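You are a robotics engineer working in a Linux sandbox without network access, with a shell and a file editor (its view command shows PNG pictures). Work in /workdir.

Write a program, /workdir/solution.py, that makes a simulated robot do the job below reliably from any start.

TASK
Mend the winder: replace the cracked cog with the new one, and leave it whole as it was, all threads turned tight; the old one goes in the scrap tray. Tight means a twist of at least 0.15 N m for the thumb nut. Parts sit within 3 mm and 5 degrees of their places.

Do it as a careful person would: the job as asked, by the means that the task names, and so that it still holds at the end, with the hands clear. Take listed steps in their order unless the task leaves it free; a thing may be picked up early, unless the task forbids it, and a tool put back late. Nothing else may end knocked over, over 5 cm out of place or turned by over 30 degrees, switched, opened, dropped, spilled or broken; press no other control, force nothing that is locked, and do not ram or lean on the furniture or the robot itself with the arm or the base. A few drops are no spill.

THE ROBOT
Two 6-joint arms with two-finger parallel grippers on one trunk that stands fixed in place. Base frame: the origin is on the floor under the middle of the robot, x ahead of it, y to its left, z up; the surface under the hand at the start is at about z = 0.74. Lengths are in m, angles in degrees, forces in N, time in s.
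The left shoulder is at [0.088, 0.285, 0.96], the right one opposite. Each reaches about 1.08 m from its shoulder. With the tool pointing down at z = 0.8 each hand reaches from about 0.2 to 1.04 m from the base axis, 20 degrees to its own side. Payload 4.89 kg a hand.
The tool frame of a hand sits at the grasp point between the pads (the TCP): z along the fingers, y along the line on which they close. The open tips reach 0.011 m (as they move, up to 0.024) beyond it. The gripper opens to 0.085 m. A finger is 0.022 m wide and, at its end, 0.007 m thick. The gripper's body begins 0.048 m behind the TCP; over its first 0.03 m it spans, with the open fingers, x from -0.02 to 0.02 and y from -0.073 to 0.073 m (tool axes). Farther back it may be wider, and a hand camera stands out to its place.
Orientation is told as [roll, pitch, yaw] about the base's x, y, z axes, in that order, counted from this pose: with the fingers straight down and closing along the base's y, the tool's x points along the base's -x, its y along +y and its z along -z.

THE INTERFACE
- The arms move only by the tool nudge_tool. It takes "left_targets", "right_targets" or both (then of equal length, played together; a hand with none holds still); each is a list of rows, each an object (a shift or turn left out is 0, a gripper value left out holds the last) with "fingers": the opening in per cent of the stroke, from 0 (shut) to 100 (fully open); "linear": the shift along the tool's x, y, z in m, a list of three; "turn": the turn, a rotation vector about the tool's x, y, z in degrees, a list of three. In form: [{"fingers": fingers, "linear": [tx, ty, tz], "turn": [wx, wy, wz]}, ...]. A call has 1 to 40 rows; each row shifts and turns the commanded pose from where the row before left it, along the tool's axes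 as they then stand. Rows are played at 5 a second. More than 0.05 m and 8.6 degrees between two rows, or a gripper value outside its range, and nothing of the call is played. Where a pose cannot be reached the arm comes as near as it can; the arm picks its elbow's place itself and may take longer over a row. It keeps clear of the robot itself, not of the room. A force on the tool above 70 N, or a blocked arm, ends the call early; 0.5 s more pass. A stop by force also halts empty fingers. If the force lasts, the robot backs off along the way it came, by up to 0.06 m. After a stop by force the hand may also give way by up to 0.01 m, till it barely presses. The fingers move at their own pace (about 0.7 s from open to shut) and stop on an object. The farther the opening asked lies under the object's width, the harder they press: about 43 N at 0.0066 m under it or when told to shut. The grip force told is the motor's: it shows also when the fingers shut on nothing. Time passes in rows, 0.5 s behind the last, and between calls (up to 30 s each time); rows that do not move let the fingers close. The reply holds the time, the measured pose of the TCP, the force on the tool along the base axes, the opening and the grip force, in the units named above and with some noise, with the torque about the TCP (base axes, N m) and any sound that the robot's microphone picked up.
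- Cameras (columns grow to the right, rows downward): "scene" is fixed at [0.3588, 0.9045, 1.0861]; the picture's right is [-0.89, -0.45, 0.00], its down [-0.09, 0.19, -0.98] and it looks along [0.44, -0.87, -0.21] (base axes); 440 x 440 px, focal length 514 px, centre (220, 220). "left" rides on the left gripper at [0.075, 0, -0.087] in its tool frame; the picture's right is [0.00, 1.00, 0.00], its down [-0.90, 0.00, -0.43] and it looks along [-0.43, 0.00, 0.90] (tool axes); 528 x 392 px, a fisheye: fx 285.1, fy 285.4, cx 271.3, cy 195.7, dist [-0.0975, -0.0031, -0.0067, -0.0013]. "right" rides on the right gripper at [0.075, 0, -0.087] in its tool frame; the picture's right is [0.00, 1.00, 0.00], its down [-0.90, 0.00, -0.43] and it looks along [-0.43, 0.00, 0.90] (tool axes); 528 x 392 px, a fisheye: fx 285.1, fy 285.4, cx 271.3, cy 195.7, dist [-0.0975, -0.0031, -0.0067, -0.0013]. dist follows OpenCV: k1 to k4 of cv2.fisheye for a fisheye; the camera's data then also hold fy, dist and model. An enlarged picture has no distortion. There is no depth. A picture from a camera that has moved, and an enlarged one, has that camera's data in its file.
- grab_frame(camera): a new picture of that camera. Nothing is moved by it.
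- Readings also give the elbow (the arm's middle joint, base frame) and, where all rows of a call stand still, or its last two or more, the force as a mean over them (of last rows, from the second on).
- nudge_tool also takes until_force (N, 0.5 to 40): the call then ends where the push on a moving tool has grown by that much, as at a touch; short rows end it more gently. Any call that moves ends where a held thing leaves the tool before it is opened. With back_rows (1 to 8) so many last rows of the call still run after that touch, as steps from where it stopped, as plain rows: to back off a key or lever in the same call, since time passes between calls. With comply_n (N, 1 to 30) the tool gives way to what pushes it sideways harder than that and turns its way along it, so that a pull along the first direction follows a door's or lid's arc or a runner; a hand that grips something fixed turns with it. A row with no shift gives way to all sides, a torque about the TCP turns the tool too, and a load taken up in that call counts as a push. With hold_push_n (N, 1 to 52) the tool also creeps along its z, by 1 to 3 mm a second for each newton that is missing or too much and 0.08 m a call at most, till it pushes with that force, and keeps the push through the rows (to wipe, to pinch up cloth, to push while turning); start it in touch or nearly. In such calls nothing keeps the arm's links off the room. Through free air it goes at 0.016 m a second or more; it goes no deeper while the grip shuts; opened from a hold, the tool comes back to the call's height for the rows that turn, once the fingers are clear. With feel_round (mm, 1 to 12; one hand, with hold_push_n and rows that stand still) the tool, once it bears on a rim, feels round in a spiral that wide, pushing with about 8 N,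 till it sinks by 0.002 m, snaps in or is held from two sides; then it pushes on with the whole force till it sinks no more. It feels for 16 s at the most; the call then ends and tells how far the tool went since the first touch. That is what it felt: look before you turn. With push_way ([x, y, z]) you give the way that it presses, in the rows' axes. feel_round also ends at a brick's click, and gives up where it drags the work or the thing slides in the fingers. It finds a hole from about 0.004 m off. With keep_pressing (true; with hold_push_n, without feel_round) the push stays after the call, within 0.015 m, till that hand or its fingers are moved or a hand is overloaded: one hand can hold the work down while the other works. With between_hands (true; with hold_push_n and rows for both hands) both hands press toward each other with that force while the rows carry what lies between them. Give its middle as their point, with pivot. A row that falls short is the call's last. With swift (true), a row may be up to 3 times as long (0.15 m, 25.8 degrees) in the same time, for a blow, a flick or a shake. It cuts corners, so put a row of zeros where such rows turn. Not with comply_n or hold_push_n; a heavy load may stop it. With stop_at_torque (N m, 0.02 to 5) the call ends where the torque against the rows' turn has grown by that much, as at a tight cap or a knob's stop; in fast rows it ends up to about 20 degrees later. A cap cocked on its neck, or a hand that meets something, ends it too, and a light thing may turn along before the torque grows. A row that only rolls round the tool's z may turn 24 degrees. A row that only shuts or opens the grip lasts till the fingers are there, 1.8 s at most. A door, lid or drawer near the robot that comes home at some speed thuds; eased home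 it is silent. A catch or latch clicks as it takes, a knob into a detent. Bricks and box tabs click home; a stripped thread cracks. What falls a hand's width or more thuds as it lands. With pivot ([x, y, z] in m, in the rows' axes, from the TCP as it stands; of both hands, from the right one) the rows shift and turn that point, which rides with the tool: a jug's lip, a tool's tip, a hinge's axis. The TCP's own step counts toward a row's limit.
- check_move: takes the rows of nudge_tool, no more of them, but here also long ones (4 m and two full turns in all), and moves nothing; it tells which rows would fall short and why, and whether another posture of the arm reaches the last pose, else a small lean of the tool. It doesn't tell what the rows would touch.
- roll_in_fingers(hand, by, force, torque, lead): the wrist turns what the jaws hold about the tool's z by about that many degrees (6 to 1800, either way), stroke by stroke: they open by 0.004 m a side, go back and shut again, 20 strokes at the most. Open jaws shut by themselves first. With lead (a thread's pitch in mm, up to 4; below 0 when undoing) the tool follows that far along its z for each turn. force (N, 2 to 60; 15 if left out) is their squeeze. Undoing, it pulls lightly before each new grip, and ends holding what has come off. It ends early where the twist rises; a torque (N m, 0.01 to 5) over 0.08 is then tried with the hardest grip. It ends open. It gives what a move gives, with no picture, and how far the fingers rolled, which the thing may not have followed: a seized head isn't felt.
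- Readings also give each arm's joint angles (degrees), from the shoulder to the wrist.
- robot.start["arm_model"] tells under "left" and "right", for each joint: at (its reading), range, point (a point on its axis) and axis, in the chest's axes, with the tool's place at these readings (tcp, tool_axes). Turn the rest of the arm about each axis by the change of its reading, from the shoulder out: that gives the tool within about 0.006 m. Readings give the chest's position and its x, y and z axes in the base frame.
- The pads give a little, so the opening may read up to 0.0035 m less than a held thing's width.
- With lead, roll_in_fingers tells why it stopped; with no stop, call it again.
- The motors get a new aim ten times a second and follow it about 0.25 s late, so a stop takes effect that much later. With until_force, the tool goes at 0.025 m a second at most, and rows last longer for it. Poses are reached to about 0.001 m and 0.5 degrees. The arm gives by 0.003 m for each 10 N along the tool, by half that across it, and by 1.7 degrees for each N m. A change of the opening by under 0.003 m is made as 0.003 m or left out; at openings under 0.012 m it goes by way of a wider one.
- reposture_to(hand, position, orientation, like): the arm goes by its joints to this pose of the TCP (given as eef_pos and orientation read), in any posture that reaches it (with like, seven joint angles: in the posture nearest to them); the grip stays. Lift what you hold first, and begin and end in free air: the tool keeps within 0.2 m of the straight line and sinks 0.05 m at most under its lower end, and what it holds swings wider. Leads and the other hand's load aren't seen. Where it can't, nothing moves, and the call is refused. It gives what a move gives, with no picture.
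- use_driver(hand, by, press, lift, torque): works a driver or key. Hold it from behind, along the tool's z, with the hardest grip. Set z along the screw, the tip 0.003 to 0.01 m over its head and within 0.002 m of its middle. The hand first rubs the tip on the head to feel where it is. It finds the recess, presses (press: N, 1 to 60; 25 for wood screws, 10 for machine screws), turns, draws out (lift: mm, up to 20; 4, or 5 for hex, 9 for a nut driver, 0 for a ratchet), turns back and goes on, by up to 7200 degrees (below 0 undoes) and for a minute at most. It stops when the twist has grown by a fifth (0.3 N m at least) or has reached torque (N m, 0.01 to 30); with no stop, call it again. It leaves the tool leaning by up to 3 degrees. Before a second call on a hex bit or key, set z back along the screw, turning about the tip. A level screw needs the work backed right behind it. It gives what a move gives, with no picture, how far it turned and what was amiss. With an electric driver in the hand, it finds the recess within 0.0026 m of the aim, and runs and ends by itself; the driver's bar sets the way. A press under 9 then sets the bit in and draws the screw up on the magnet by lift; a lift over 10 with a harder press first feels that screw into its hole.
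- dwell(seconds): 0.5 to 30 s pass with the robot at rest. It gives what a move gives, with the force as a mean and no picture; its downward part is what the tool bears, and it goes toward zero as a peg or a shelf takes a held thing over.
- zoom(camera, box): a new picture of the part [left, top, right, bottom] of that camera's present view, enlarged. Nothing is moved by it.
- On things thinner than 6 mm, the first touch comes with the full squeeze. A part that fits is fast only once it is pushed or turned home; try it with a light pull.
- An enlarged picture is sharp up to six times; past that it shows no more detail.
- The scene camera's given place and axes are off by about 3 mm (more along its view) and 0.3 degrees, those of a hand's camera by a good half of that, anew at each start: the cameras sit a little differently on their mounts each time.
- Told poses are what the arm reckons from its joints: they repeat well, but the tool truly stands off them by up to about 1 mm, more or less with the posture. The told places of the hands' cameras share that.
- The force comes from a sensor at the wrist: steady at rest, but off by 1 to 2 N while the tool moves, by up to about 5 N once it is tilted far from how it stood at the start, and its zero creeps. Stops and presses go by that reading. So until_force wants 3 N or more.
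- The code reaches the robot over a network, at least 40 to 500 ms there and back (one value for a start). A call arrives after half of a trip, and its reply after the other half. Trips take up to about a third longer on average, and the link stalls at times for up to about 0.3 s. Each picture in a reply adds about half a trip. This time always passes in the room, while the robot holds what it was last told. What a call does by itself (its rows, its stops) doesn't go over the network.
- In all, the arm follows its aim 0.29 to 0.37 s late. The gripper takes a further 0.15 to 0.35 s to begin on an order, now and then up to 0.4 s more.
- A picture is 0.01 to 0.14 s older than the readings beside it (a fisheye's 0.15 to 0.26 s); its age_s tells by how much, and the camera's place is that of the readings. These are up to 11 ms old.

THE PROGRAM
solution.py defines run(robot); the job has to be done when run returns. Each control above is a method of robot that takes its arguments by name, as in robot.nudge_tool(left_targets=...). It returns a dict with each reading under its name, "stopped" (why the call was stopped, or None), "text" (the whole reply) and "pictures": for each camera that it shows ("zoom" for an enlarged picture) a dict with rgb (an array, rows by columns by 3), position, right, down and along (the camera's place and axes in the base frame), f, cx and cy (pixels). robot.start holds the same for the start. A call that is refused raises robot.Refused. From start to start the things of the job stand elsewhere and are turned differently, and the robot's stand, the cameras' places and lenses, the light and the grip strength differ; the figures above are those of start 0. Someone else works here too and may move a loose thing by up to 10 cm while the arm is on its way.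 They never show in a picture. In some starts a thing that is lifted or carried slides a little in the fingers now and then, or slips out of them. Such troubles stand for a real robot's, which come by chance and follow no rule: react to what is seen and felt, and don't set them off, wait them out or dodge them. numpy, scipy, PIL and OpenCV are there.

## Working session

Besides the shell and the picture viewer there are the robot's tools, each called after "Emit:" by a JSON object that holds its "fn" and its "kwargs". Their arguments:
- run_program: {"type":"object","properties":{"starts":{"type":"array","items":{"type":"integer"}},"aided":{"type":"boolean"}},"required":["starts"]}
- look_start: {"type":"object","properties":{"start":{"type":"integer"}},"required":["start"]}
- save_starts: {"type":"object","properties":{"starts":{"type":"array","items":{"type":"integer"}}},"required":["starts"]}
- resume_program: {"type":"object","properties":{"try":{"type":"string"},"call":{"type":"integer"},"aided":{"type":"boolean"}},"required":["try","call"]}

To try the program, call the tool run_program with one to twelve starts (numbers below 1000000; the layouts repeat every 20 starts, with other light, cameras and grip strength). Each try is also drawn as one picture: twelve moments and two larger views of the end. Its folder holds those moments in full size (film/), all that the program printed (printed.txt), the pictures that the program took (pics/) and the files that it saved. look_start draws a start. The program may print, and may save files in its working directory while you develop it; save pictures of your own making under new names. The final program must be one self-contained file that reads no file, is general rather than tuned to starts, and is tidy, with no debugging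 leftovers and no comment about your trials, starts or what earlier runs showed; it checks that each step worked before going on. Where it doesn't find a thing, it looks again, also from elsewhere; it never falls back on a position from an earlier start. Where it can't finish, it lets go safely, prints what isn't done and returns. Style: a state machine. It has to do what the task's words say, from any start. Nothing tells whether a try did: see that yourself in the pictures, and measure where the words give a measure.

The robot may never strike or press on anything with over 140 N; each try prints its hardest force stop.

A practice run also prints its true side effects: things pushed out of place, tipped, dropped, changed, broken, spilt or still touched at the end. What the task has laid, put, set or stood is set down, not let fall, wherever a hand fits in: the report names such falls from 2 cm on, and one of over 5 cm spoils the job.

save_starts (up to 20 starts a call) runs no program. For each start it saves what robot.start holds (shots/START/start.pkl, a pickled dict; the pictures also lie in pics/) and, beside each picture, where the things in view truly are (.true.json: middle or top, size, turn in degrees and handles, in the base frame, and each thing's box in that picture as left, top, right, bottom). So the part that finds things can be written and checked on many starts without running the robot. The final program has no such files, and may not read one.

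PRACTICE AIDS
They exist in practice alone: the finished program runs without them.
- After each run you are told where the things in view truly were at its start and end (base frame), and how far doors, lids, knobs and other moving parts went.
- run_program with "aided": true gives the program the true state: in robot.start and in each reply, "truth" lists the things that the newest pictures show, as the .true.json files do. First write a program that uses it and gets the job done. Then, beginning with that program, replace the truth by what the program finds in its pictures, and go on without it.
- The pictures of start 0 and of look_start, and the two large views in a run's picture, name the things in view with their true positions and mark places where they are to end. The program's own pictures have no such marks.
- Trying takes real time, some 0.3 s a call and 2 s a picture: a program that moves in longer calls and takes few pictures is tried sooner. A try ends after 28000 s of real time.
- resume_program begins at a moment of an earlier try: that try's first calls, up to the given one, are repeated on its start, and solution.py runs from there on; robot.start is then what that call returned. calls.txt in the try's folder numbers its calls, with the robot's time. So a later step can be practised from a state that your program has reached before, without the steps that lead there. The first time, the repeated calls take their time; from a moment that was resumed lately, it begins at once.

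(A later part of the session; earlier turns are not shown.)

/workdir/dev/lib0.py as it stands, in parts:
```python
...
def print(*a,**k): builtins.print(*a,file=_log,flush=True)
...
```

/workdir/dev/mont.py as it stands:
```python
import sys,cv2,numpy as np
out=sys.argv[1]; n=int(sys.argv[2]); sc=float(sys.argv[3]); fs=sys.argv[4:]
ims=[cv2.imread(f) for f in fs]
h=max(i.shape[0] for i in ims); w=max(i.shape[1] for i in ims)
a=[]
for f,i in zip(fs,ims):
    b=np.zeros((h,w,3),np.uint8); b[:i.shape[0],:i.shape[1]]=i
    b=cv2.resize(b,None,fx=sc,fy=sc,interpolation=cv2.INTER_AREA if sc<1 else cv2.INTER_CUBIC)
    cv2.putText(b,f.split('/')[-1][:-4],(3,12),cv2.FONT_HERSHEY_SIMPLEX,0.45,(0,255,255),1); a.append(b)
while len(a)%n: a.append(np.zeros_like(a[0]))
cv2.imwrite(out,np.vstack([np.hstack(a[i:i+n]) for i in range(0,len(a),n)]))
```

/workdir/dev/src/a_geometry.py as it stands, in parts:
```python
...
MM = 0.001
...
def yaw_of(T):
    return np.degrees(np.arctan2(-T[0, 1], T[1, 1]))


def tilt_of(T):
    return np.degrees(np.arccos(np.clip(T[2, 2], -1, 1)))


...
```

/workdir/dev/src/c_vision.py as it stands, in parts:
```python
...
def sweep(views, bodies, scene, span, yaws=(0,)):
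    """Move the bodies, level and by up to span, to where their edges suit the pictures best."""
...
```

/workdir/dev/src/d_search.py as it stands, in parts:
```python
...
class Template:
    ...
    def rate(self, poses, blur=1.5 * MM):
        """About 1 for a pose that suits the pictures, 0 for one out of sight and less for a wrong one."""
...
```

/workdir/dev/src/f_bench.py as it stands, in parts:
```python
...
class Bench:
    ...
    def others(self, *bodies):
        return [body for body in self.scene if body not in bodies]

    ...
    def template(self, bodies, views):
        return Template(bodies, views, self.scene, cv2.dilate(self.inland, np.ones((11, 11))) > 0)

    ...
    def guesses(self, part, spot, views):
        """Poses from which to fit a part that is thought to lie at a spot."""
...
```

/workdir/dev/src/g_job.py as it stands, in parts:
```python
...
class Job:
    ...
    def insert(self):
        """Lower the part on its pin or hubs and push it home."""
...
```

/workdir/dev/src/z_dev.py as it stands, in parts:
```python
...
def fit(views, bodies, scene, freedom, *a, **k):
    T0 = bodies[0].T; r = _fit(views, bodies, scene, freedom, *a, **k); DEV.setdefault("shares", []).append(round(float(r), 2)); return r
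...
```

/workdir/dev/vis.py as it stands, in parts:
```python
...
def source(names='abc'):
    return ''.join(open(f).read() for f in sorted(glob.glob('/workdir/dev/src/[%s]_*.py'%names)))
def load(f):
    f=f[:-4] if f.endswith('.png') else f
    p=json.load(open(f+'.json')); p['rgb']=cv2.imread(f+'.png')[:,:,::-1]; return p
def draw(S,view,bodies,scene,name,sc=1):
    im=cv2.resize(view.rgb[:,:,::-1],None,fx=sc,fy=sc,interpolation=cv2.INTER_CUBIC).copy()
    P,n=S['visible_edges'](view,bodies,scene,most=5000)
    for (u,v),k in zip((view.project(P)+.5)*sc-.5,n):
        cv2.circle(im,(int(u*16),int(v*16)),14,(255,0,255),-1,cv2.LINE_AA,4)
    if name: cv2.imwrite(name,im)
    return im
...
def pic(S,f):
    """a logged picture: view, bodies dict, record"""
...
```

```bash
cd /workdir; for s in 1 2 6 10 11 16; do echo == $s; grep -E "INJECT|DROPPED|spots|identify|missing.*\['|FINISHED" runs/020_start$s/log.txt | cut -c1-330 | head -24; done
```

```text
== 1
    spots new cog p001,p002,p003,p004 [[538.0, -15.0, 761.0], [757.0, 240.0, 746.0], [1060.0, -769.0, 760.0], [1087.0, -809.0, 738.0], [1047.0, -735.0, 777.0], [1006.0, -703.0, 789.0], [749.0, 96.0, 761.0], [450.0, -324.0, 761.0]] TRUE [541. -12. 761.] yaw -110.0 tilt 0 z [0.74, 0.782] 7.1s
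    identify new cog p012,p014,p016 spot [537.97 -15.2  761.  ] True [0.87, 0.87, 0.86, 0.84] rate [0.41] (539.9,-11.4,740.0) yaw -4.7 tilt 0.0 mid [539.91 -11.39 761.  ] seated False TRUE [541. -12. 761.] yaw -110.0 tilt 0 z [0.74, 0.782] 9.3s
   INJECT row 14
   DROPPED injected (513.5,101.0,754.7) yaw -0.1 tilt 0.0
    spots core p026,p027,p028 [[515.0, 101.0, 788.0]] TRUE [513. 100. 787.] yaw -89.0 tilt 0 z [0.74, 0.835] 2.7s
    identify core p029,p031,p033 spot [515.41 101.48 787.5 ] True [0.6, 0.6, 0.6, 0.59] rate [0.47] (511.9,100.9,740.0) yaw 24.2 tilt 0.0 mid [511.86 100.9  787.5 ] seated False TRUE [513. 100. 787.] yaw -89.0 tilt 0 z [0.74, 0.835] 8.6s
   INJECT row 0
   DROPPED injected (652.2,85.6,802.5) yaw 0.4 tilt 0.1
    spots old cog p057,p058,p059 [[651.0, 112.0, 773.0], [738.0, -66.0, 762.0], [878.0, -414.0, 818.0], [917.0, -469.0, 785.0], [955.0, -516.0, 761.0]] TRUE [649. 112. 785.] yaw -90.0 tilt 0 z [0.764, 0.806] 6.4s
    identify old cog p060,p062,p064 spot [650.61 111.71 772.88] True [0.73, 0.73, 0.73, 0.72] rate [1.01] (648.3,113.1,764.0) yaw 45.1 tilt 0.0 mid [648.28 113.06 785.  ] seated True TRUE [649. 112. 785.] yaw -90.0 tilt 0 z [0.764, 0.806] 11.1s
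   INJECT row 5
   DROPPED injected (647.4,375.5,803.1) yaw 0.3 tilt 0.3
    spots cover p081,p082,p083 [[644.0, 400.0, 753.0], [868.0, 288.0, 744.0], [1055.0, 516.0, 810.0], [1183.0, 559.0, 720.0], [311.0, 565.0, 742.0]] TRUE [646. 401. 756.] yaw -90.0 tilt 5 z [0.74, 0.771] 11.0s
    identify cover p084,p086,p088 spot [644.24 400.3  753.39] True [0.83, 0.81, 0.8, 0.76] rate [2.49] (644.6,400.3,752.5) yaw 0.5 tilt 5.5 mid [644.61 400.75 756.91] seated False TRUE [646. 401. 756.] yaw -90.0 tilt 5 z [0.74, 0.771] 9.4s
   INJECT row 8
   DROPPED injected (634.5,283.2,807.4) yaw 179.9 tilt 0.4
    spots left nut p104,p105,p106 [[626.0, 299.0, 749.0], [732.0, -34.0, 748.0], [728.0, -17.0, 767.0], [628.0, 282.0, 811.0], [694.0, 293.0, 748.0], [1090.0, 139.0, 784.0], [744.0, -60.0, 745.0]] TRUE [626. 299. 745.] yaw -167.0 tilt 180 z [0.74, 0.749] 5.7s
    identify left nut p107,p109,p111 spot [625.68 298.5  748.84] True [0.74, 0.73, 0.73, 0.72] rate [0.62] (624.5,299.2,740.0) yaw 47.8 tilt 0.0 mid [624.49 299.18 744.75] seated False TRUE [626. 299. 745.] yaw -167.0 tilt 180 z [0.74, 0.749] 6.1s
    spots left nut p113,p114,p115 [[625.0, 298.0, 749.0], [626.0, 285.0, 812.0], [732.0, -29.0, 746.0], [692.0, 293.0, 747.0], [1110.0, 129.0, 767.0], [1043.0, 157.0, 813.0], [1145.0, 111.0, 745.0]] TRUE [626. 299. 745.] yaw -167.0 tilt 180 z [0.74, 0.749] 4.8s
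    identify left nut p116,p118,p120 spot [625.26 298.1  749.04] True [0.71, 0.7, 0.7, 0.7] rate [0.63] (624.7,299.1,740.0) yaw -0.2 tilt 0.0 mid [624.74 299.13 744.75] seated False TRUE [626. 299. 745.] yaw -167.0 tilt 180 z [0.74, 0.749] 6.1s
    spots left nut p122,p123,p124 [[626.0, 299.0, 745.0], [625.0, 293.0, 773.0], [626.0, 284.0, 812.0], [731.0, -27.0, 748.0], [687.0, 292.0, 744.0], [743.0, -62.0, 749.0]] TRUE [626. 299. 745.] yaw -167.0 tilt 180 z [0.74, 0.749] 6.1s
    identify left nut p125,p127,p129 spot [625.65 299.13 745.18] True [0.75, 0.74, 0.74, 0.74] rate [0.61] (624.6,299.2,740.0) yaw -0.3 tilt 0.0 mid [624.64 299.18 744.75] seated False TRUE [626. 299. 745.] yaw -167.0 tilt 180 z [0.74, 0.749] 6.1s
    spots left nut p131,p132,p133 [[626.0, 299.0, 753.0], [733.0, -34.0, 740.0], [627.0, 284.0, 812.0], [681.0, 293.0, 745.0], [723.0, -10.0, 765.0]] TRUE [626. 299. 745.] yaw -167.0 tilt 180 z [0.74, 0.749] 6.1s
    identify left nut p134,p136,p138 spot [625.57 298.69 752.6 ] True [0.77, 0.76, 0.75, 0.75] rate [0.7] (624.7,299.1,740.0) yaw 107.8 tilt 0.0 mid [624.74 299.07 744.75] seated False TRUE [626. 299. 745.] yaw -167.0 tilt 180 z [0.74, 0.749] 6.7s
== 2
    spots new cog p001,p002,p003,p004 [[479.0, 133.0, 761.0], [1123.0, -706.0, 763.0], [1079.0, -639.0, 795.0], [1135.0, -731.0, 748.0], [1101.0, -675.0, 781.0], [1040.0, -585.0, 827.0]] TRUE [482. 136. 761.] yaw -85.0 tilt 0 z [0.74, 0.782] 6.8s
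    identify new cog p012,p014,p016 spot [479.38 133.33 761.  ] True [0.83, 0.78, 0.73, 0.69] rate [0.47] (481.4,135.2,740.0) yaw 50.5 tilt 0.0 mid [481.38 135.21 761.  ] seated False TRUE [482. 136. 761.] yaw -85.0 tilt 0 z [0.74, 0.782] 9.3s
   INJECT row 9
   DROPPED injected (535.1,52.0,763.8) yaw -0.4 tilt 0.2
    spots core p026,p027,p028 [[484.0, 47.0, 723.0], [495.0, 44.0, 788.0]] TRUE [482.  47. 760.] yaw -93.0 tilt 95 z [0.722, 0.798] 2.3s
    identify core p029,p031,p033 spot [484.09  46.86 722.6 ] False [0.43, 0.39, 0.37, 0.34] rate [-0.32] (535.1,52.0,763.8) yaw -0.4 tilt 0.2 mid [535.12  52.   811.28] seated False TRUE [482.  47. 760.] yaw -93.0 tilt 95 z [0.722, 0.798] 9.1s
    identify core p035,p037,p039 spot [494.61  44.35 787.5 ] False [0.39, 0.37, 0.37, 0.36] rate [-0.32] (535.1,52.0,763.8) yaw -0.4 tilt 0.2 mid [535.12  52.   811.28] seated False TRUE [482.  47. 760.] yaw -93.0 tilt 95 z [0.722, 0.798] 9.6s
    identify core p041,p043,p045 spot [535.04  52.17 811.3 ] False [0.42, 0.36, 0.35, 0.34] rate [-0.35] (535.1,52.0,763.8) yaw -0.4 tilt 0.2 mid [535.12  52.   811.28] seated False TRUE [482.  47. 760.] yaw -93.0 tilt 95 z [0.722, 0.798] 9.2s
    spots core p047,p048,p049,p050 [[481.0, 44.0, 752.0]] TRUE [482.  47. 760.] yaw -93.0 tilt 95 z [0.722, 0.798] 3.6s
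    identify core p051,p053,p055 spot [481.24  43.71 752.45] False [0.38, 0.36, 0.3, 0.28] rate [-0.31] (535.1,52.0,763.8) yaw -0.4 tilt 0.2 mid [535.12  52.   811.28] seated False TRUE [482.  47. 760.] yaw -93.0 tilt 95 z [0.722, 0.798] 9.1s
    identify core p057,p059,p061 spot [535.04  52.17 811.3 ] True [0.5, 0.41, 0.39, 0.39] rate [0.59] (529.4,42.1,763.4) yaw 89.1 tilt 95.2 mid [483.1   42.2  763.28] seated False TRUE [482.  47. 760.] yaw -93.0 tilt 95 z [0.722, 0.798] 8.9s
   INJECT row 0
   DROPPED injected (626.8,231.6,803.1) yaw 179.6 tilt 0.1
    spots left nut p072,p073,p074 [[651.0, 218.0, 791.0], [661.0, 215.0, 760.0], [653.0, 212.0, 773.0], [665.0, 214.0, 745.0], [675.0, -115.0, 781.0], [704.0, -160.0, 751.0]] TRUE [649. 217. 796.] yaw 87.0 tilt 0 z [0.791, 0.8] 6.1s
    identify left nut p075,p077,p079 spot [651.24 217.76 791.4 ] True [0.55, 0.54, 0.53, 0.48] rate [0.84] (650.3,216.1,790.9) yaw 24.0 tilt 0.0 mid [650.31 216.16 795.7 ] seated True TRUE [649. 217. 796.] yaw 87.0 tilt 0 z [0.791, 0.8] 7.4s
   INJECT row 10
   DROPPED injected (530.3,-39.9,753.8) yaw 180.0 tilt 0.1
    spots right nut p089,p090,p091 [[535.0, -39.0, 745.0], [690.0, -161.0, 735.0], [713.0, -175.0, 735.0], [424.0, 75.0, 755.0], [678.0, -152.0, 761.0], [434.0, 74.0, 801.0]] TRUE [534. -38. 745.] yaw 90.0 tilt 0 z [0.74, 0.749] 6.3s
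    identify right nut p092,p094,p096 spot [535.12 -39.37 745.13] True [0.55, 0.54, 0.54, 0.54] rate [0.95] (534.4,-39.2,740.0) yaw 48.0 tilt 0.0 mid [534.39 -39.14 744.75] seated False TRUE [534. -38. 745.] yaw 90.0 tilt 0 z [0.74, 0.749] 5.1s
    missing p102 ['core'] [0.76] 0.4s
    spots core p104,p105,p106 [[543.0, 115.0, 788.0], [527.0, 108.0, 842.0]] TRUE [542. 116. 787.] yaw -113.0 tilt 0 z [0.74, 0.835] 2.4s
    identify core p107,p109,p111 spot [542.95 115.16 787.5 ] True [0.58, 0.58, 0.57, 0.57] rate [0.61] (542.2,115.8,740.0) yaw 0.3 tilt 0.0 mid [542.16 115.83 787.5 ] seated False TRUE [542. 116. 787.] yaw -113.0 tilt 0 z [0.74, 0.835] 8.3s
   INJECT row 6
   DROPPED injected (532.5,115.6,846.2) yaw 48.5 tilt 0.0
== 6
    spots new cog p001,p002,p003,p004 [[493.0, 47.0, 759.0], [1112.0, -694.0, 772.0], [716.0, -504.0, 764.0], [1136.0, -727.0, 752.0], [1084.0, -654.0, 796.0], [1063.0, -625.0, 810.0], [448.0, -307.0, 761.0]] TRUE [496.  54. 761.] yaw -61.0 tilt 0 z [0.74, 0.782] 6.7s
    identify new cog p012,p014,p016 spot [493.37  47.24 759.46] True [0.89, 0.89, 0.89, 0.89] rate [0.73] (495.5,52.9,740.0) yaw -0.8 tilt 0.0 mid [495.52  52.87 761.  ] seated False TRUE [496.  54. 761.] yaw -61.0 tilt 0 z [0.74, 0.782] 9.2s
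    missing p028 ['core'] [] 0.4s
    spots core p030,p031,p032 [[515.0, -43.0, 786.0], [524.0, -37.0, 724.0]] TRUE [515. -41. 787.] yaw -90.0 tilt 0 z [0.74, 0.835] 1.8s
    identify core p033,p035,p037 spot [515.18 -43.27 785.76] True [0.7, 0.7, 0.7, 0.7] rate [0.7] (514.9,-41.9,740.0) yaw 48.8 tilt 0.0 mid [514.92 -41.85 787.5 ] seated False TRUE [515. -41. 787.] yaw -90.0 tilt 0 z [0.74, 0.835] 7.2s
   INJECT row 7
   DROPPED injected (543.0,241.4,768.2) yaw 179.8 tilt 0.3
    spots left nut p041,p042,p043 [[566.0, 236.0, 745.0], [645.0, -100.0, 799.0], [838.0, 749.0, 755.0], [821.0, 725.0, 773.0], [793.0, 689.0, 798.0], [779.0, 671.0, 810.0]] TRUE [565. 236. 745.] yaw 88.0 tilt 0 z [0.74, 0.749] 5.8s
    identify left nut p044,p046,p048 spot [566.44 235.73 744.51] True [0.88, 0.88, 0.88, 0.88] rate [0.96] (565.3,235.5,740.0) yaw 23.8 tilt 0.0 mid [565.36 235.52 744.75] seated False TRUE [565. 236. 745.] yaw 88.0 tilt 0 z [0.74, 0.749] 6.4s
   INJECT row 6
   DROPPED injected (649.9,309.0,802.7) yaw 0.3 tilt 0.4
    spots cover p078,p079,p080 [[647.0, 333.0, 769.0], [463.0, 205.0, 751.0], [735.0, 64.0, 885.0], [617.0, -80.0, 748.0]] TRUE [648. 336. 771.] yaw -89.0 tilt 13 z [0.74, 0.802] 10.9s
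    identify cover p081,p083,p085 spot [647.12 333.25 769.29] True [0.86, 0.77, 0.7, 0.66] rate [2.5] (647.6,334.2,767.5) yaw 1.5 tilt 12.9 mid [647.57 335.2  771.81] seated False TRUE [648. 336. 771.] yaw -89.0 tilt 13 z [0.74, 0.802] 10.6s
   INJECT row 12
   DROPPED injected (649.2,231.6,807.0) yaw 23.8 tilt 0.3
    spots left nut p101,p102,p103 [[640.0, 246.0, 752.0], [641.0, 230.0, 811.0], [640.0, 239.0, 787.0], [633.0, -89.0, 793.0], [1132.0, 499.0, 749.0], [1104.0, 480.0, 769.0]] TRUE [639. 247. 745.] yaw 37.0 tilt 0 z [0.74, 0.749] 6.0s
    identify left nut p104,p106,p108 spot [639.85 246.35 751.63] True [0.87, 0.86, 0.86, 0.86] rate [0.65] (638.7,246.3,740.0) yaw 160.3 tilt 0.0 mid [638.69 246.33 744.75] seated False TRUE [639. 247. 745.] yaw 37.0 tilt 0 z [0.74, 0.749] 6.6s
    spots left nut p110,p111,p112 [[640.0, 248.0, 754.0], [639.0, 229.0, 815.0], [632.0, 244.0, 786.0], [634.0, -96.0, 787.0], [960.0, 334.0, 813.0], [389.0, 77.0, 754.0]] TRUE [639. 247. 745.] yaw 37.0 tilt 0 z [0.74, 0.749] 5.7s
    identify left nut p113,p115,p117 spot [639.53 247.64 753.68] True [0.86, 0.86, 0.85, 0.84] rate [0.59] (638.6,246.4,740.0) yaw 23.8 tilt 0.0 mid [638.57 246.44 744.75] seated False TRUE [639. 247. 745.] yaw 37.0 tilt 0 z [0.74, 0.749] 6.4s
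    spots left nut p119,p120,p121 [[640.0, 248.0, 752.0], [635.0, 246.0, 770.0], [639.0, 232.0, 810.0], [631.0, -76.0, 795.0], [659.0, -137.0, 751.0]] TRUE [639. 247. 745.] yaw 37.0 tilt 0 z [0.74, 0.749] 6.2s
    identify left nut p122,p124,p126 spot [639.86 247.59 751.99] True [0.87, 0.85, 0.85, 0.85] rate [0.66] (638.5,246.3,740.0) yaw 102.9 tilt 0.0 mid [638.5  246.3  744.75] seated False TRUE [639. 247. 745.] yaw 37.0 tilt 0 z [0.74, 0.749] 6.7s
    spots left nut p128,p129,p130 [[640.0, 248.0, 754.0], [639.0, 232.0, 810.0], [638.0, 239.0, 784.0], [631.0, -72.0, 810.0], [635.0, -101.0, 782.0]] TRUE [639. 247. 745.] yaw 37.0 tilt 0 z [0.74, 0.749] 6.2s
    identify left nut p131,p133,p135 spot [639.64 247.53 753.91] True [0.86, 0.86, 0.86, 0.84] rate [0.61] (638.8,246.4,740.0) yaw -0.3 tilt 0.0 mid [638.8  246.45 744.75] seated False TRUE [639. 247. 745.] yaw 37.0 tilt 0 z [0.74, 0.749] 6.7s
    spots left nut p137,p138,p139 [[640.0, 248.0, 753.0], [640.0, 232.0, 810.0], [641.0, 242.0, 780.0], [632.0, -86.0, 786.0], [630.0, -70.0, 810.0], [647.0, -107.0, 774.0]] TRUE [639. 247. 745.] yaw 37.0 tilt 0 z [0.74, 0.749] 6.2s
== 10
    spots new cog p001,p002,p003,p004 [[560.0, -38.0, 761.0], [963.0, -644.0, 818.0], [447.0, -344.0, 748.0], [1074.0, -698.0, 770.0], [1121.0, -754.0, 741.0], [460.0, -316.0, 803.0], [1176.0, -751.0, 761.0]] TRUE [561. -34. 761.] yaw -178.0 tilt 0 z [0.74, 0.782] 8.1s
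    identify new cog p012,p014,p016 spot [559.79 -37.89 760.68] True [0.81, 0.77, 0.77, 0.77] rate [0.59] (560.9,-34.4,740.0) yaw 2.2 tilt 0.0 mid [560.94 -34.44 761.  ] seated False TRUE [561. -34. 761.] yaw -178.0 tilt 0 z [0.74, 0.782] 8.5s
   INJECT row 7
   DROPPED injected (544.4,340.0,770.8) yaw -179.7 tilt 0.3
    spots left nut p031,p032,p033 [[572.0, 345.0, 752.0], [785.0, -25.0, 735.0], [758.0, 8.0, 767.0], [742.0, 26.0, 786.0], [724.0, 39.0, 802.0], [776.0, -14.0, 745.0]] TRUE [571. 345. 752.] yaw 90.0 tilt 90 z [0.735, 0.768] 6.2s
    identify left nut p034,p036,p038 spot [571.6  344.75 752.2 ] True [0.75, 0.72, 0.65, 0.51] rate [0.49] (576.3,344.9,752.5) yaw 174.8 tilt 90.0 mid [571.52 344.99 752.55] seated False TRUE [571. 345. 752.] yaw 90.0 tilt 90 z [0.735, 0.768] 7.1s
== 11
    spots new cog p001,p002,p003,p004 [[626.0, -118.0, 764.0], [542.0, -436.0, 746.0], [542.0, -411.0, 771.0]] TRUE [ 630. -111.  761.] yaw 146.0 tilt 0 z [0.74, 0.782] 5.1s
    identify new cog p012,p014,p016 spot [ 625.66 -117.75  764.03] True [0.8, 0.78, 0.74, 0.65] rate [0.67] (630.5,-111.5,740.0) yaw 26.5 tilt 0.0 mid [ 630.51 -111.46  761.  ] seated False TRUE [ 630. -111.  761.] yaw 146.0 tilt 0 z [0.74, 0.782] 8.8s
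   INJECT row 12
   DROPPED injected (738.9,19.9,803.1) yaw 28.8 tilt 0.3
    spots new cog p058,p059,p060 [[714.0, -8.0, 783.0], [709.0, -10.0, 755.0], [548.0, 42.0, 751.0], [569.0, 37.0, 794.0]] TRUE [716.  -7. 783.] yaw 151.0 tilt 0 z [0.762, 0.804] 5.3s
    identify new cog p061,p063,p065 spot [713.62  -7.58 782.83] True [0.64, 0.64, 0.64, 0.63] rate [0.84] (716.2,-7.6,762.0) yaw -148.9 tilt 0.1 mid [716.19  -7.63 782.99] seated False TRUE [716.  -7. 783.] yaw 151.0 tilt 0 z [0.762, 0.804] 10.8s
   INJECT row 23
   DROPPED injected (749.8,109.7,819.5) yaw -0.3 tilt 0.1
    spots cover p075,p076,p077 [[750.0, 119.0, 810.0], [292.0, 322.0, 812.0], [739.0, -69.0, 744.0], [557.0, 75.0, 735.0], [441.0, 255.0, 881.0], [663.0, 275.0, 744.0]] TRUE [750. 119. 810.] yaw -90.0 tilt 0 z [0.806, 0.815] 11.6s
    identify cover p078,p080,p082 spot [749.67 119.23 809.71] True [0.86, 0.85, 0.85, 0.77] rate [2.34] (749.5,118.9,806.5) yaw -0.6 tilt 0.1 mid [749.51 118.9  810.9 ] seated False TRUE [750. 119. 810.] yaw -90.0 tilt 0 z [0.806, 0.815] 11.0s
   INJECT row 9
   DROPPED injected (749.7,139.4,820.3) yaw -1.0 tilt 0.1
    spots crank p111,p112,p113 [[634.0, 139.0, 741.0], [821.0, 145.0, 764.0], [521.0, 185.0, 766.0], [814.0, -111.0, 747.0], [572.0, 198.0, 845.0], [538.0, 75.0, 794.0]] TRUE [632. 133. 751.] yaw -90.0 tilt 90 z [0.734, 0.767] 8.5s
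    identify crank p114,p116,p118 spot [633.85 138.76 741.41] False [0.45, 0.34, 0.31, 0.29] rate [-0.53] (749.7,139.4,820.3) yaw -1.0 tilt 0.1 mid [749.72 156.89 844.29] seated False TRUE [632. 133. 751.] yaw -90.0 tilt 90 z [0.734, 0.767] 16.1s
    identify crank p120,p122,p124 spot [820.59 144.87 764.  ] False [0.29, 0.25, 0.25, 0.23] rate [-0.8] (749.7,139.4,820.3) yaw -1.0 tilt 0.1 mid [749.72 156.89 844.29] seated False TRUE [632. 133. 751.] yaw -90.0 tilt 90 z [0.734, 0.767] 15.4s
    identify crank p126,p128,p130 spot [521.42 185.31 766.2 ] True [0.74, 0.68, 0.57, 0.57] rate [0.18] (615.3,103.5,756.0) yaw -81.3 tilt 91.3 mid [629.28 129.7  754.83] seated False TRUE [632. 133. 751.] yaw -90.0 tilt 90 z [0.734, 0.767] 4.6s
    spots crank p132,p133,p134 [[626.0, 131.0, 741.0], [504.0, -189.0, 795.0]] TRUE [632. 133. 751.] yaw -90.0 tilt 90 z [0.734, 0.767] 7.3s
    identify crank p135,p137,p139 spot [625.96 131.36 741.02] False [0.45, 0.34, 0.31, 0.29] rate [0.06] (615.3,103.5,756.0) yaw -81.3 tilt 91.3 mid [629.28 129.7  754.83] seated False TRUE [632. 133. 751.] yaw -90.0 tilt 90 z [0.734, 0.767] 16.4s
    identify crank p141,p143,p145 spot [ 503.67 -188.82  795.18] False [0.17, 0.15, 0.14, 0.13] rate [0.06] (615.3,103.5,756.0) yaw -81.3 tilt 91.3 mid [629.28 129.7  754.83] seated False TRUE [632. 133. 751.] yaw -90.0 tilt 90 z [0.734, 0.767] 9.7s
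    spots crank p147,p148,p149,p150 [[631.0, 136.0, 741.0], [1063.0, 514.0, 791.0], [1085.0, 574.0, 755.0], [1017.0, 454.0, 825.0]] TRUE [632. 133. 751.] yaw -90.0 tilt 90 z [0.734, 0.767] 8.8s
    identify crank p151,p153,p155 spot [631.43 136.06 740.6 ] True [0.46, 0.33, 0.31, 0.28] rate [0.48] (609.4,113.9,748.5) yaw 1.9 tilt 85.6 mid [632.14 132.29 749.25] seated False TRUE [632. 133. 751.] yaw -90.0 tilt 90 z [0.734, 0.767] 15.1s
    spots crank p157,p158,p159 [[626.0, 131.0, 736.0], [615.0, 106.0, 764.0], [517.0, -246.0, 746.0], [506.0, -150.0, 829.0]] TRUE [632. 133. 751.] yaw -90.0 tilt 90 z [0.734, 0.767] 5.9s
    identify crank p160,p162,p164 spot [625.7  131.38 735.67] False [0.45, 0.33, 0.29, 0.29] rate [0.49] (609.4,113.9,748.5) yaw 1.9 tilt 85.6 mid [632.14 132.29 749.25] seated False TRUE [632. 133. 751.] yaw -90.0 tilt 90 z [0.734, 0.767] 15.0s
    identify crank p166,p168,p170 spot [614.98 105.85 764.  ] True [0.54, 0.35, 0.32, 0.31] rate [0.46] (609.0,114.3,749.9) yaw 0.7 tilt 86.9 mid [632.51 132.16 750.23] seated False TRUE [632. 133. 751.] yaw -90.0 tilt 90 z [0.734, 0.767] 12.4s
== 16
    spots new cog p001,p002,p003,p004 [[750.0, 308.0, 748.0], [499.0, -65.0, 761.0], [416.0, 481.0, 756.0], [429.0, 451.0, 793.0]] TRUE [497. -62. 761.] yaw -28.0 tilt 0 z [0.74, 0.782] 7.2s
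    identify new cog p012,p014,p016 spot [750.18 308.29 748.36] False [0.8, 0.77, 0.77, 0.72] rate [0.] (617.1,-140.1,740.0) yaw -105.7 tilt 0.0 mid [ 617.08 -140.06  761.  ] seated False TRUE [497. -62. 761.] yaw -28.0 tilt 0 z [0.74, 0.782] 7.1s
    identify new cog p018,p020,p022 spot [498.94 -64.74 761.  ] True [0.83, 0.83, 0.82, 0.82] rate [0.65] (498.1,-62.3,740.0) yaw 47.6 tilt 0.0 mid [498.09 -62.35 761.  ] seated False TRUE [497. -62. 761.] yaw -28.0 tilt 0 z [0.74, 0.782] 9.0s
   INJECT row 11
   DROPPED injected (530.7,140.0,754.5) yaw 0.6 tilt 0.2
    spots crank p027,p028,p029 [[527.0, 137.0, 755.0], [640.0, 249.0, 761.0], [1129.0, 523.0, 777.0], [1027.0, 450.0, 828.0], [1209.0, 521.0, 744.0], [1113.0, 456.0, 791.0]] TRUE [525. 136. 764.] yaw -72.0 tilt 0 z [0.74, 0.788] 7.9s
    identify crank p030,p032,p034 spot [527.19 137.35 754.58] True [0.72, 0.69, 0.56, 0.49] rate [0.95] (531.5,119.0,740.0) yaw 18.2 tilt 0.0 mid [527.7 135.6 764. ] seated False TRUE [525. 136. 764.] yaw -72.0 tilt 0 z [0.74, 0.788] 16.7s
   INJECT row 2
   DROPPED injected (597.7,57.9,817.2) yaw 0.1 tilt 0.3
    spots core p044,p045,p046 [[561.0, 73.0, 745.0]] TRUE [559.  69. 771.] yaw -103.0 tilt 111 z [0.722, 0.82] 2.7s
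    identify core p047,p049,p051 spot [561.06  72.78 744.74] False [0.32, 0.32, 0.26, 0.26] rate [-0.4] (597.7,57.9,817.2) yaw 0.1 tilt 0.3 mid [597.67  57.96 864.67] seated False TRUE [559.  69. 771.] yaw -103.0 tilt 111 z [0.722, 0.82] 9.5s
    identify core p053,p055,p057 spot [597.51  57.8  864.7 ] False [0.3, 0.29, 0.27, 0.26] rate [-0.37] (597.7,57.9,817.2) yaw 0.1 tilt 0.3 mid [597.67  57.96 864.67] seated False TRUE [559.  69. 771.] yaw -103.0 tilt 111 z [0.722, 0.82] 8.6s
    spots core p059,p060,p061,p062 [[566.0, 72.0, 759.0]] TRUE [559.  69. 771.] yaw -103.0 tilt 111 z [0.722, 0.82] 4.6s
    identify core p063,p065,p067 spot [565.55  72.16 759.33] False [0.36, 0.28, 0.27, 0.24] rate [-0.42] (597.7,57.9,817.2) yaw 0.1 tilt 0.3 mid [597.67  57.96 864.67] seated False TRUE [559.  69. 771.] yaw -103.0 tilt 111 z [0.722, 0.82] 9.4s
    identify core p069,p071,p073 spot [597.51  57.8  864.7 ] False [0.29, 0.28, 0.28, 0.27] rate [-0.38] (597.7,57.9,817.2) yaw 0.1 tilt 0.3 mid [597.67  57.96 864.67] seated False TRUE [559.  69. 771.] yaw -103.0 tilt 111 z [0.722, 0.82] 8.9s
    spots core p075,p076,p077,p078 [[562.0, 70.0, 767.0]] TRUE [559.  69. 771.] yaw -103.0 tilt 111 z [0.722, 0.82] 4.8s
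    identify core p079,p081,p083 spot [561.73  69.64 767.45] False [0.36, 0.26, 0.26, 0.23] rate [-0.41] (597.7,57.9,817.2) yaw 0.1 tilt 0.3 mid [597.67  57.96 864.67] seated False TRUE [559.  69. 771.] yaw -103.0 tilt 111 z [0.722, 0.82] 9.5s
    identify core p085,p087,p089 spot [597.51  57.8  864.7 ] False [0.31, 0.25, 0.25, 0.25] rate [-0.37] (597.7,57.9,817.2) yaw 0.1 tilt 0.3 mid [597.67  57.96 864.67] seated False TRUE [559.  69. 771.] yaw -103.0 tilt 111 z [0.722, 0.82] 9.0s
```

```bash
cd /workdir; python3 dev/mont.py /tmp/m.png 3 0.9 runs/020_start2/p030.png runs/020_start2/p032.png runs/020_start2/p034.png runs/020_start16/p064.png runs/020_start16/p066.png runs/020_start16/p068.png runs/020_start11/p152.png runs/020_start11/p154.png runs/020_start11/p156.png; python3 -c "
import pickle
d=pickle.load(open('runs/020_start16/p064.pkl','rb'))
for t in d['truth']: print(t)
"
```

```text
{'name': 'large gear', 'centre': [0.65, 0.14, 0.785], 'size': [0.119, 0.119, 0.042], 'yaw': -90.0, 'tilt': 0, 'foot_top_z': [0.764, 0.806]}
{'name': 'cog', 'centre': [0.497, -0.062, 0.761], 'size': [0.035, 0.035, 0.042], 'yaw': -28.0, 'tilt': 0, 'foot_top_z': [0.74, 0.782]}
{'name': 'gear cover', 'centre': [0.65, 0.11, 0.78], 'size': [0.243, 0.048, 0.009], 'yaw': -90.0, 'tilt': 0, 'foot_top_z': [0.776, 0.785]}
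{'name': 'yarn core', 'centre': [0.559, 0.069, 0.771], 'size': [0.052, 0.052, 0.095], 'yaw': -103.0, 'tilt': 111, 'foot_top_z': [0.722, 0.82]}
{'name': 'thumb nut', 'centre': [0.65, 0.217, 0.79], 'size': [0.025, 0.025, 0.01], 'yaw': -90.0, 'tilt': 0, 'foot_top_z': [0.785, 0.794]}
{'name': 'thumb nut', 'centre': [0.65, 0.004, 0.79], 'size': [0.025, 0.025, 0.01], 'yaw': -90.0, 'tilt': 0, 'foot_top_z': [0.785, 0.794]}
{'name': 'crank', 'centre': [0.524, 0.156, 0.764], 'size': [0.061, 0.026, 0.048], 'yaw': -71.0, 'tilt': 0, 'foot_top_z': [0.74, 0.788]}
{'name': 'cracked cog', 'centre': [0.65, 0.062, 0.785], 'size': [0.035, 0.035, 0.042], 'yaw': -90.0, 'tilt': 0, 'foot_top_z': [0.764, 0.806]}
{'name': 'scrap', 'top': [0.614, -0.145, 0.744], 'size': [0.104, 0.104], 'yaw': -15.0}
{'name': 'winder base', 'centre': [0.653, 0.093, 0.811], 'size': [0.284, 0.138, 0.142], 'yaw': -90.0, 'tilt': 0, 'foot_top_z': [0.74, 0.882]}
{'name': 'scrap tray', 'centre': [0.614, -0.145, 0.752], 'size': [0.11, 0.11, 0.025], 'yaw': -15.0, 'tilt': 0, 'foot_top_z': [0.74, 0.765]}
{'name': 'leaflet', 'centre': [0.984, 0.034, 0.873], 'size': [0.42, 0.193, 0.265], 'yaw': -75.0, 'tilt': 0, 'foot_top_z': [0.74, 1.005]}
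```

View /tmp/m.png

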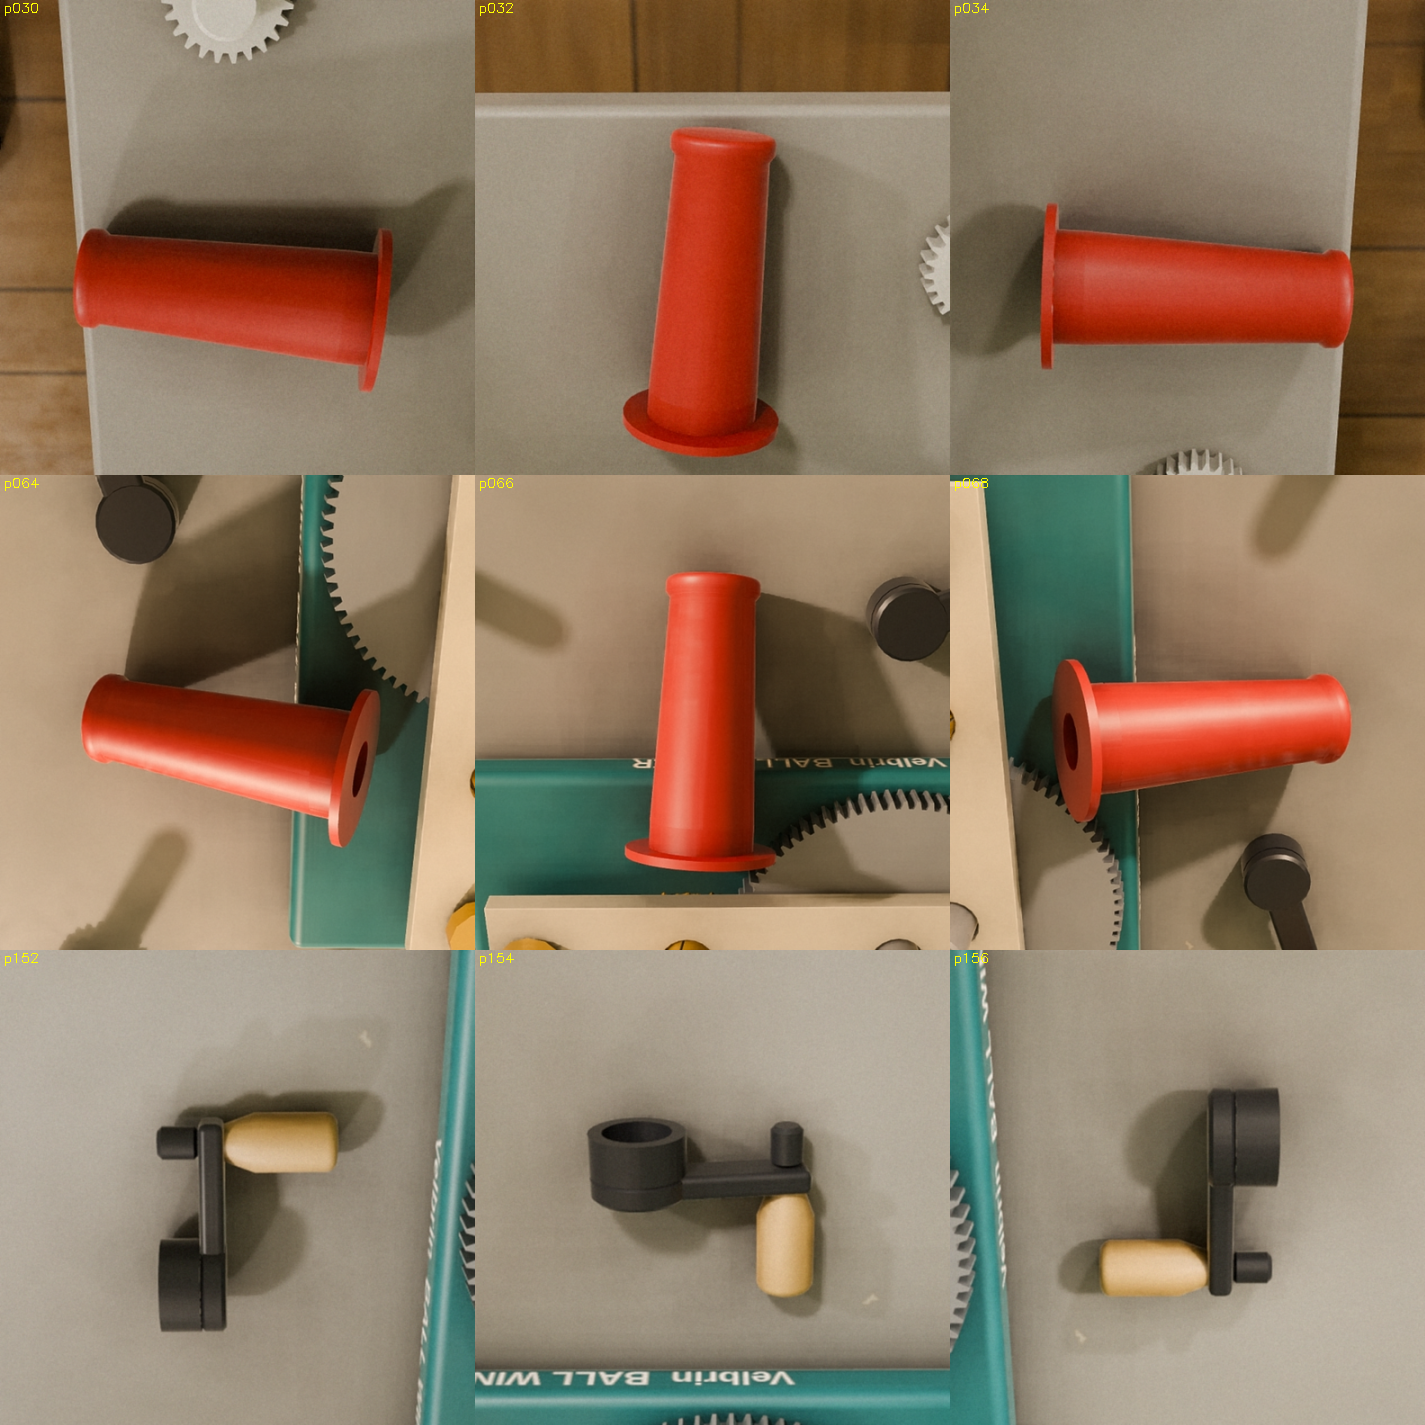

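```bash
cd /workdir; cat > /tmp/h3.py <<'E'
import sys,time; sys.path.insert(0,'dev')
from vis import *
exec(source('abcdefg')); S=globals()
np.set_printoptions(precision=2,suppress=True,linewidth=200)
def ptxt(T): return f"({T[0,3]*1e3:.1f},{T[1,3]*1e3:.1f},{T[2,3]*1e3:.1f}) yaw {yaw_of(T):.1f} tilt {tilt_of(T):.1f}"
def case(run,k,name):
    V=[pic(S,f'runs/{run}/p{i:03d}') for i in range(k,k+6)]
    b,allb=V[0][1],V[0][2]; return b,allb[name],[v[0] for v in V[::2]],[v[0] for v in V[1::2]],V[0][3]
if __name__=='__main__':
  ims=[]
  for run,k,name,spot in (('020_start2',29,'core',(484.09,46.86,722.6)),('020_start16',63,'core',(565.55,72.16,759.33)),('020_start11',151,'crank',(631.43,136.06,740.6))):
    b,p,W,C,d=case(run,k,name); spot=np.array(spot)*1e-3
    G=b.guesses(p,spot,W); t=b.template([p],W); scene=b.others(p); best=(0,None)
    for T in G[:6]:
        p.T=T; s0=ptxt(T); m0=p.middle*1e3
        sweep(C,[p],scene,5*MM); r1=fit(C,[p],scene,[3,3,3,8,8,8],reaches=(4,3,2,1.4)); s1=ptxt(p.T)
        p.T=T; r2=fit(C,[p],scene,[8,8,8,15,15,15],reaches=(8,7,6,5,4,4,3,3,2,1.4,1,.7))
        print(name,f'{t.rate(T[None])[0]:.2f}',m0,s0,'->',f'{r1:.2f}',s1,'|',f'{r2:.2f}',ptxt(p.T),f'{t.rate(p.T[None])[0]:.2f}')
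        if r2>best[0]: best=(r2,p.T)
    p.T=best[1]; ims.append(np.hstack([cv2.resize(draw(S,v,[p],scene,None),(480,480)) for v in C]))
  cv2.imwrite('/tmp/m.png',np.vstack(ims))
E
python3 /tmp/h3.py
```

```text
core 0.66 [482.59  46.48 754.85] (529.9,41.9,756.0) yaw -1.2 tilt 91.4 -> 0.37 (531.4,41.5,760.6) yaw 3.4 tilt 92.7 | 0.44 (529.1,41.8,764.2) yaw 12.0 tilt 95.4 0.63
core 0.59 [489.58  45.45 745.48] (457.7,53.8,711.3) yaw 167.4 tilt 44.0 -> 0.20 (455.9,54.3,711.8) yaw 167.9 tilt 44.7 | 0.28 (454.2,52.5,713.0) yaw 169.4 tilt 46.4 0.57
core 0.58 [485.81  47.1  756.27] (443.9,51.2,734.3) yaw 152.9 tilt 62.5 -> 0.23 (441.0,50.2,737.5) yaw 155.4 tilt 65.9 | 0.38 (439.8,50.2,745.1) yaw 160.5 tilt 72.6 0.56
core 0.55 [481.12  47.43 746.72] (524.3,46.3,727.1) yaw 161.6 tilt 65.5 -> 0.25 (526.5,50.6,728.3) yaw 161.7 tilt 66.3 | 0.28 (527.6,43.3,734.4) yaw 165.1 tilt 74.6 0.56
core 0.52 [484.57  46.07 754.13] (437.4,49.6,749.6) yaw 160.9 tilt 84.6 -> 0.31 (438.6,50.2,748.7) yaw 156.2 tilt 82.8 | 0.28 (439.1,48.4,749.1) yaw 143.6 tilt 76.5 0.51
core 0.32 [485.18  32.52 800.23] (477.4,49.3,756.5) yaw 6.9 tilt 22.9 -> 0.13 (480.9,55.3,757.4) yaw 6.8 tilt 23.9 | 0.13 (481.9,47.4,757.4) yaw 7.1 tilt 20.7 0.26
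core 0.52 [567.88  72.85 761.77] (530.7,72.4,732.2) yaw 157.6 tilt 51.6 -> 0.19 (537.2,68.5,731.9) yaw 157.5 tilt 50.2 | 0.21 (530.3,72.7,732.3) yaw 158.6 tilt 53.2 0.50
core 0.51 [562.42  69.73 765.91] (607.8,70.2,780.1) yaw 154.7 tilt 107.4 -> 0.27 (604.9,70.7,781.6) yaw 154.7 tilt 106.9 | 0.51 (603.7,67.2,787.7) yaw 148.7 tilt 110.8 0.46
core 0.48 [563.84  70.78 754.1 ] (610.8,63.7,755.6) yaw -6.8 tilt 91.8 -> 0.22 (612.8,62.9,755.6) yaw -6.0 tilt 93.2 | 0.21 (612.9,63.3,758.8) yaw -0.4 tilt 98.3 0.44
core 0.42 [559.98  70.33 770.94] (601.9,67.7,748.7) yaw -32.6 tilt 62.1 -> 0.19 (603.3,66.5,750.2) yaw -32.0 tilt 63.2 | 0.25 (606.2,66.1,755.7) yaw -19.8 tilt 76.3 0.45
core 0.37 [564.08  72.69 757.15] (517.2,65.3,758.8) yaw 7.0 tilt 92.1 -> 0.13 (518.2,65.4,758.8) yaw 9.1 tilt 89.8 | 0.22 (518.0,64.5,758.9) yaw 17.1 tilt 82.9 0.34
core 0.30 [567.11  67.04 777.08] (541.4,79.7,739.2) yaw 7.4 tilt 37.2 -> 0.20 (542.3,79.4,739.7) yaw 8.0 tilt 37.4 | 0.21 (538.8,79.2,739.8) yaw 7.9 tilt 39.6 0.30
crank 0.91 [630.09 135.32 742.11] (618.5,113.9,725.1) yaw -26.2 tilt 19.0 -> 0.21 (615.0,110.5,725.1) yaw -24.8 tilt 18.3 | 0.25 (619.4,113.3,730.1) yaw -29.1 tilt 16.5 0.84
crank 0.89 [625.11 132.51 750.59] (618.5,118.9,725.0) yaw -13.6 tilt 9.9 -> 0.20 (620.4,118.9,725.6) yaw -14.9 tilt 8.0 | 0.31 (618.3,118.7,729.2) yaw -18.7 tilt 6.3 0.86
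crank 0.52 [633.83 131.46 739.24] (611.3,116.1,751.0) yaw -0.7 tilt 110.8 -> 0.28 (609.7,114.8,752.8) yaw -1.2 tilt 107.4 | 0.61 (608.1,115.0,753.2) yaw -0.4 tilt 90.7 0.43
crank 0.41 [620.07 114.09 750.36] (623.3,135.6,730.1) yaw 163.4 tilt 12.8 -> 0.13 (629.5,137.8,729.2) yaw 164.8 tilt 11.4 | 0.16 (625.5,138.6,728.6) yaw 153.9 tilt 19.3 0.28
crank 0.52 [630.09 135.32 742.11] (630.0,117.8,718.1) yaw -0.0 tilt 0.0 -> 0.17 (634.3,117.0,719.1) yaw 1.8 tilt 2.0 | 0.22 (631.9,117.7,711.4) yaw -6.6 tilt 7.0 0.58
crank -0.05 [630.09 135.32 742.11] (637.2,119.3,718.1) yaw 24.0 tilt 0.0 -> 0.21 (632.3,117.0,719.6) yaw 22.5 tilt 1.6 | 0.27 (635.0,124.2,723.5) yaw 32.9 tilt 8.8 -0.07
```

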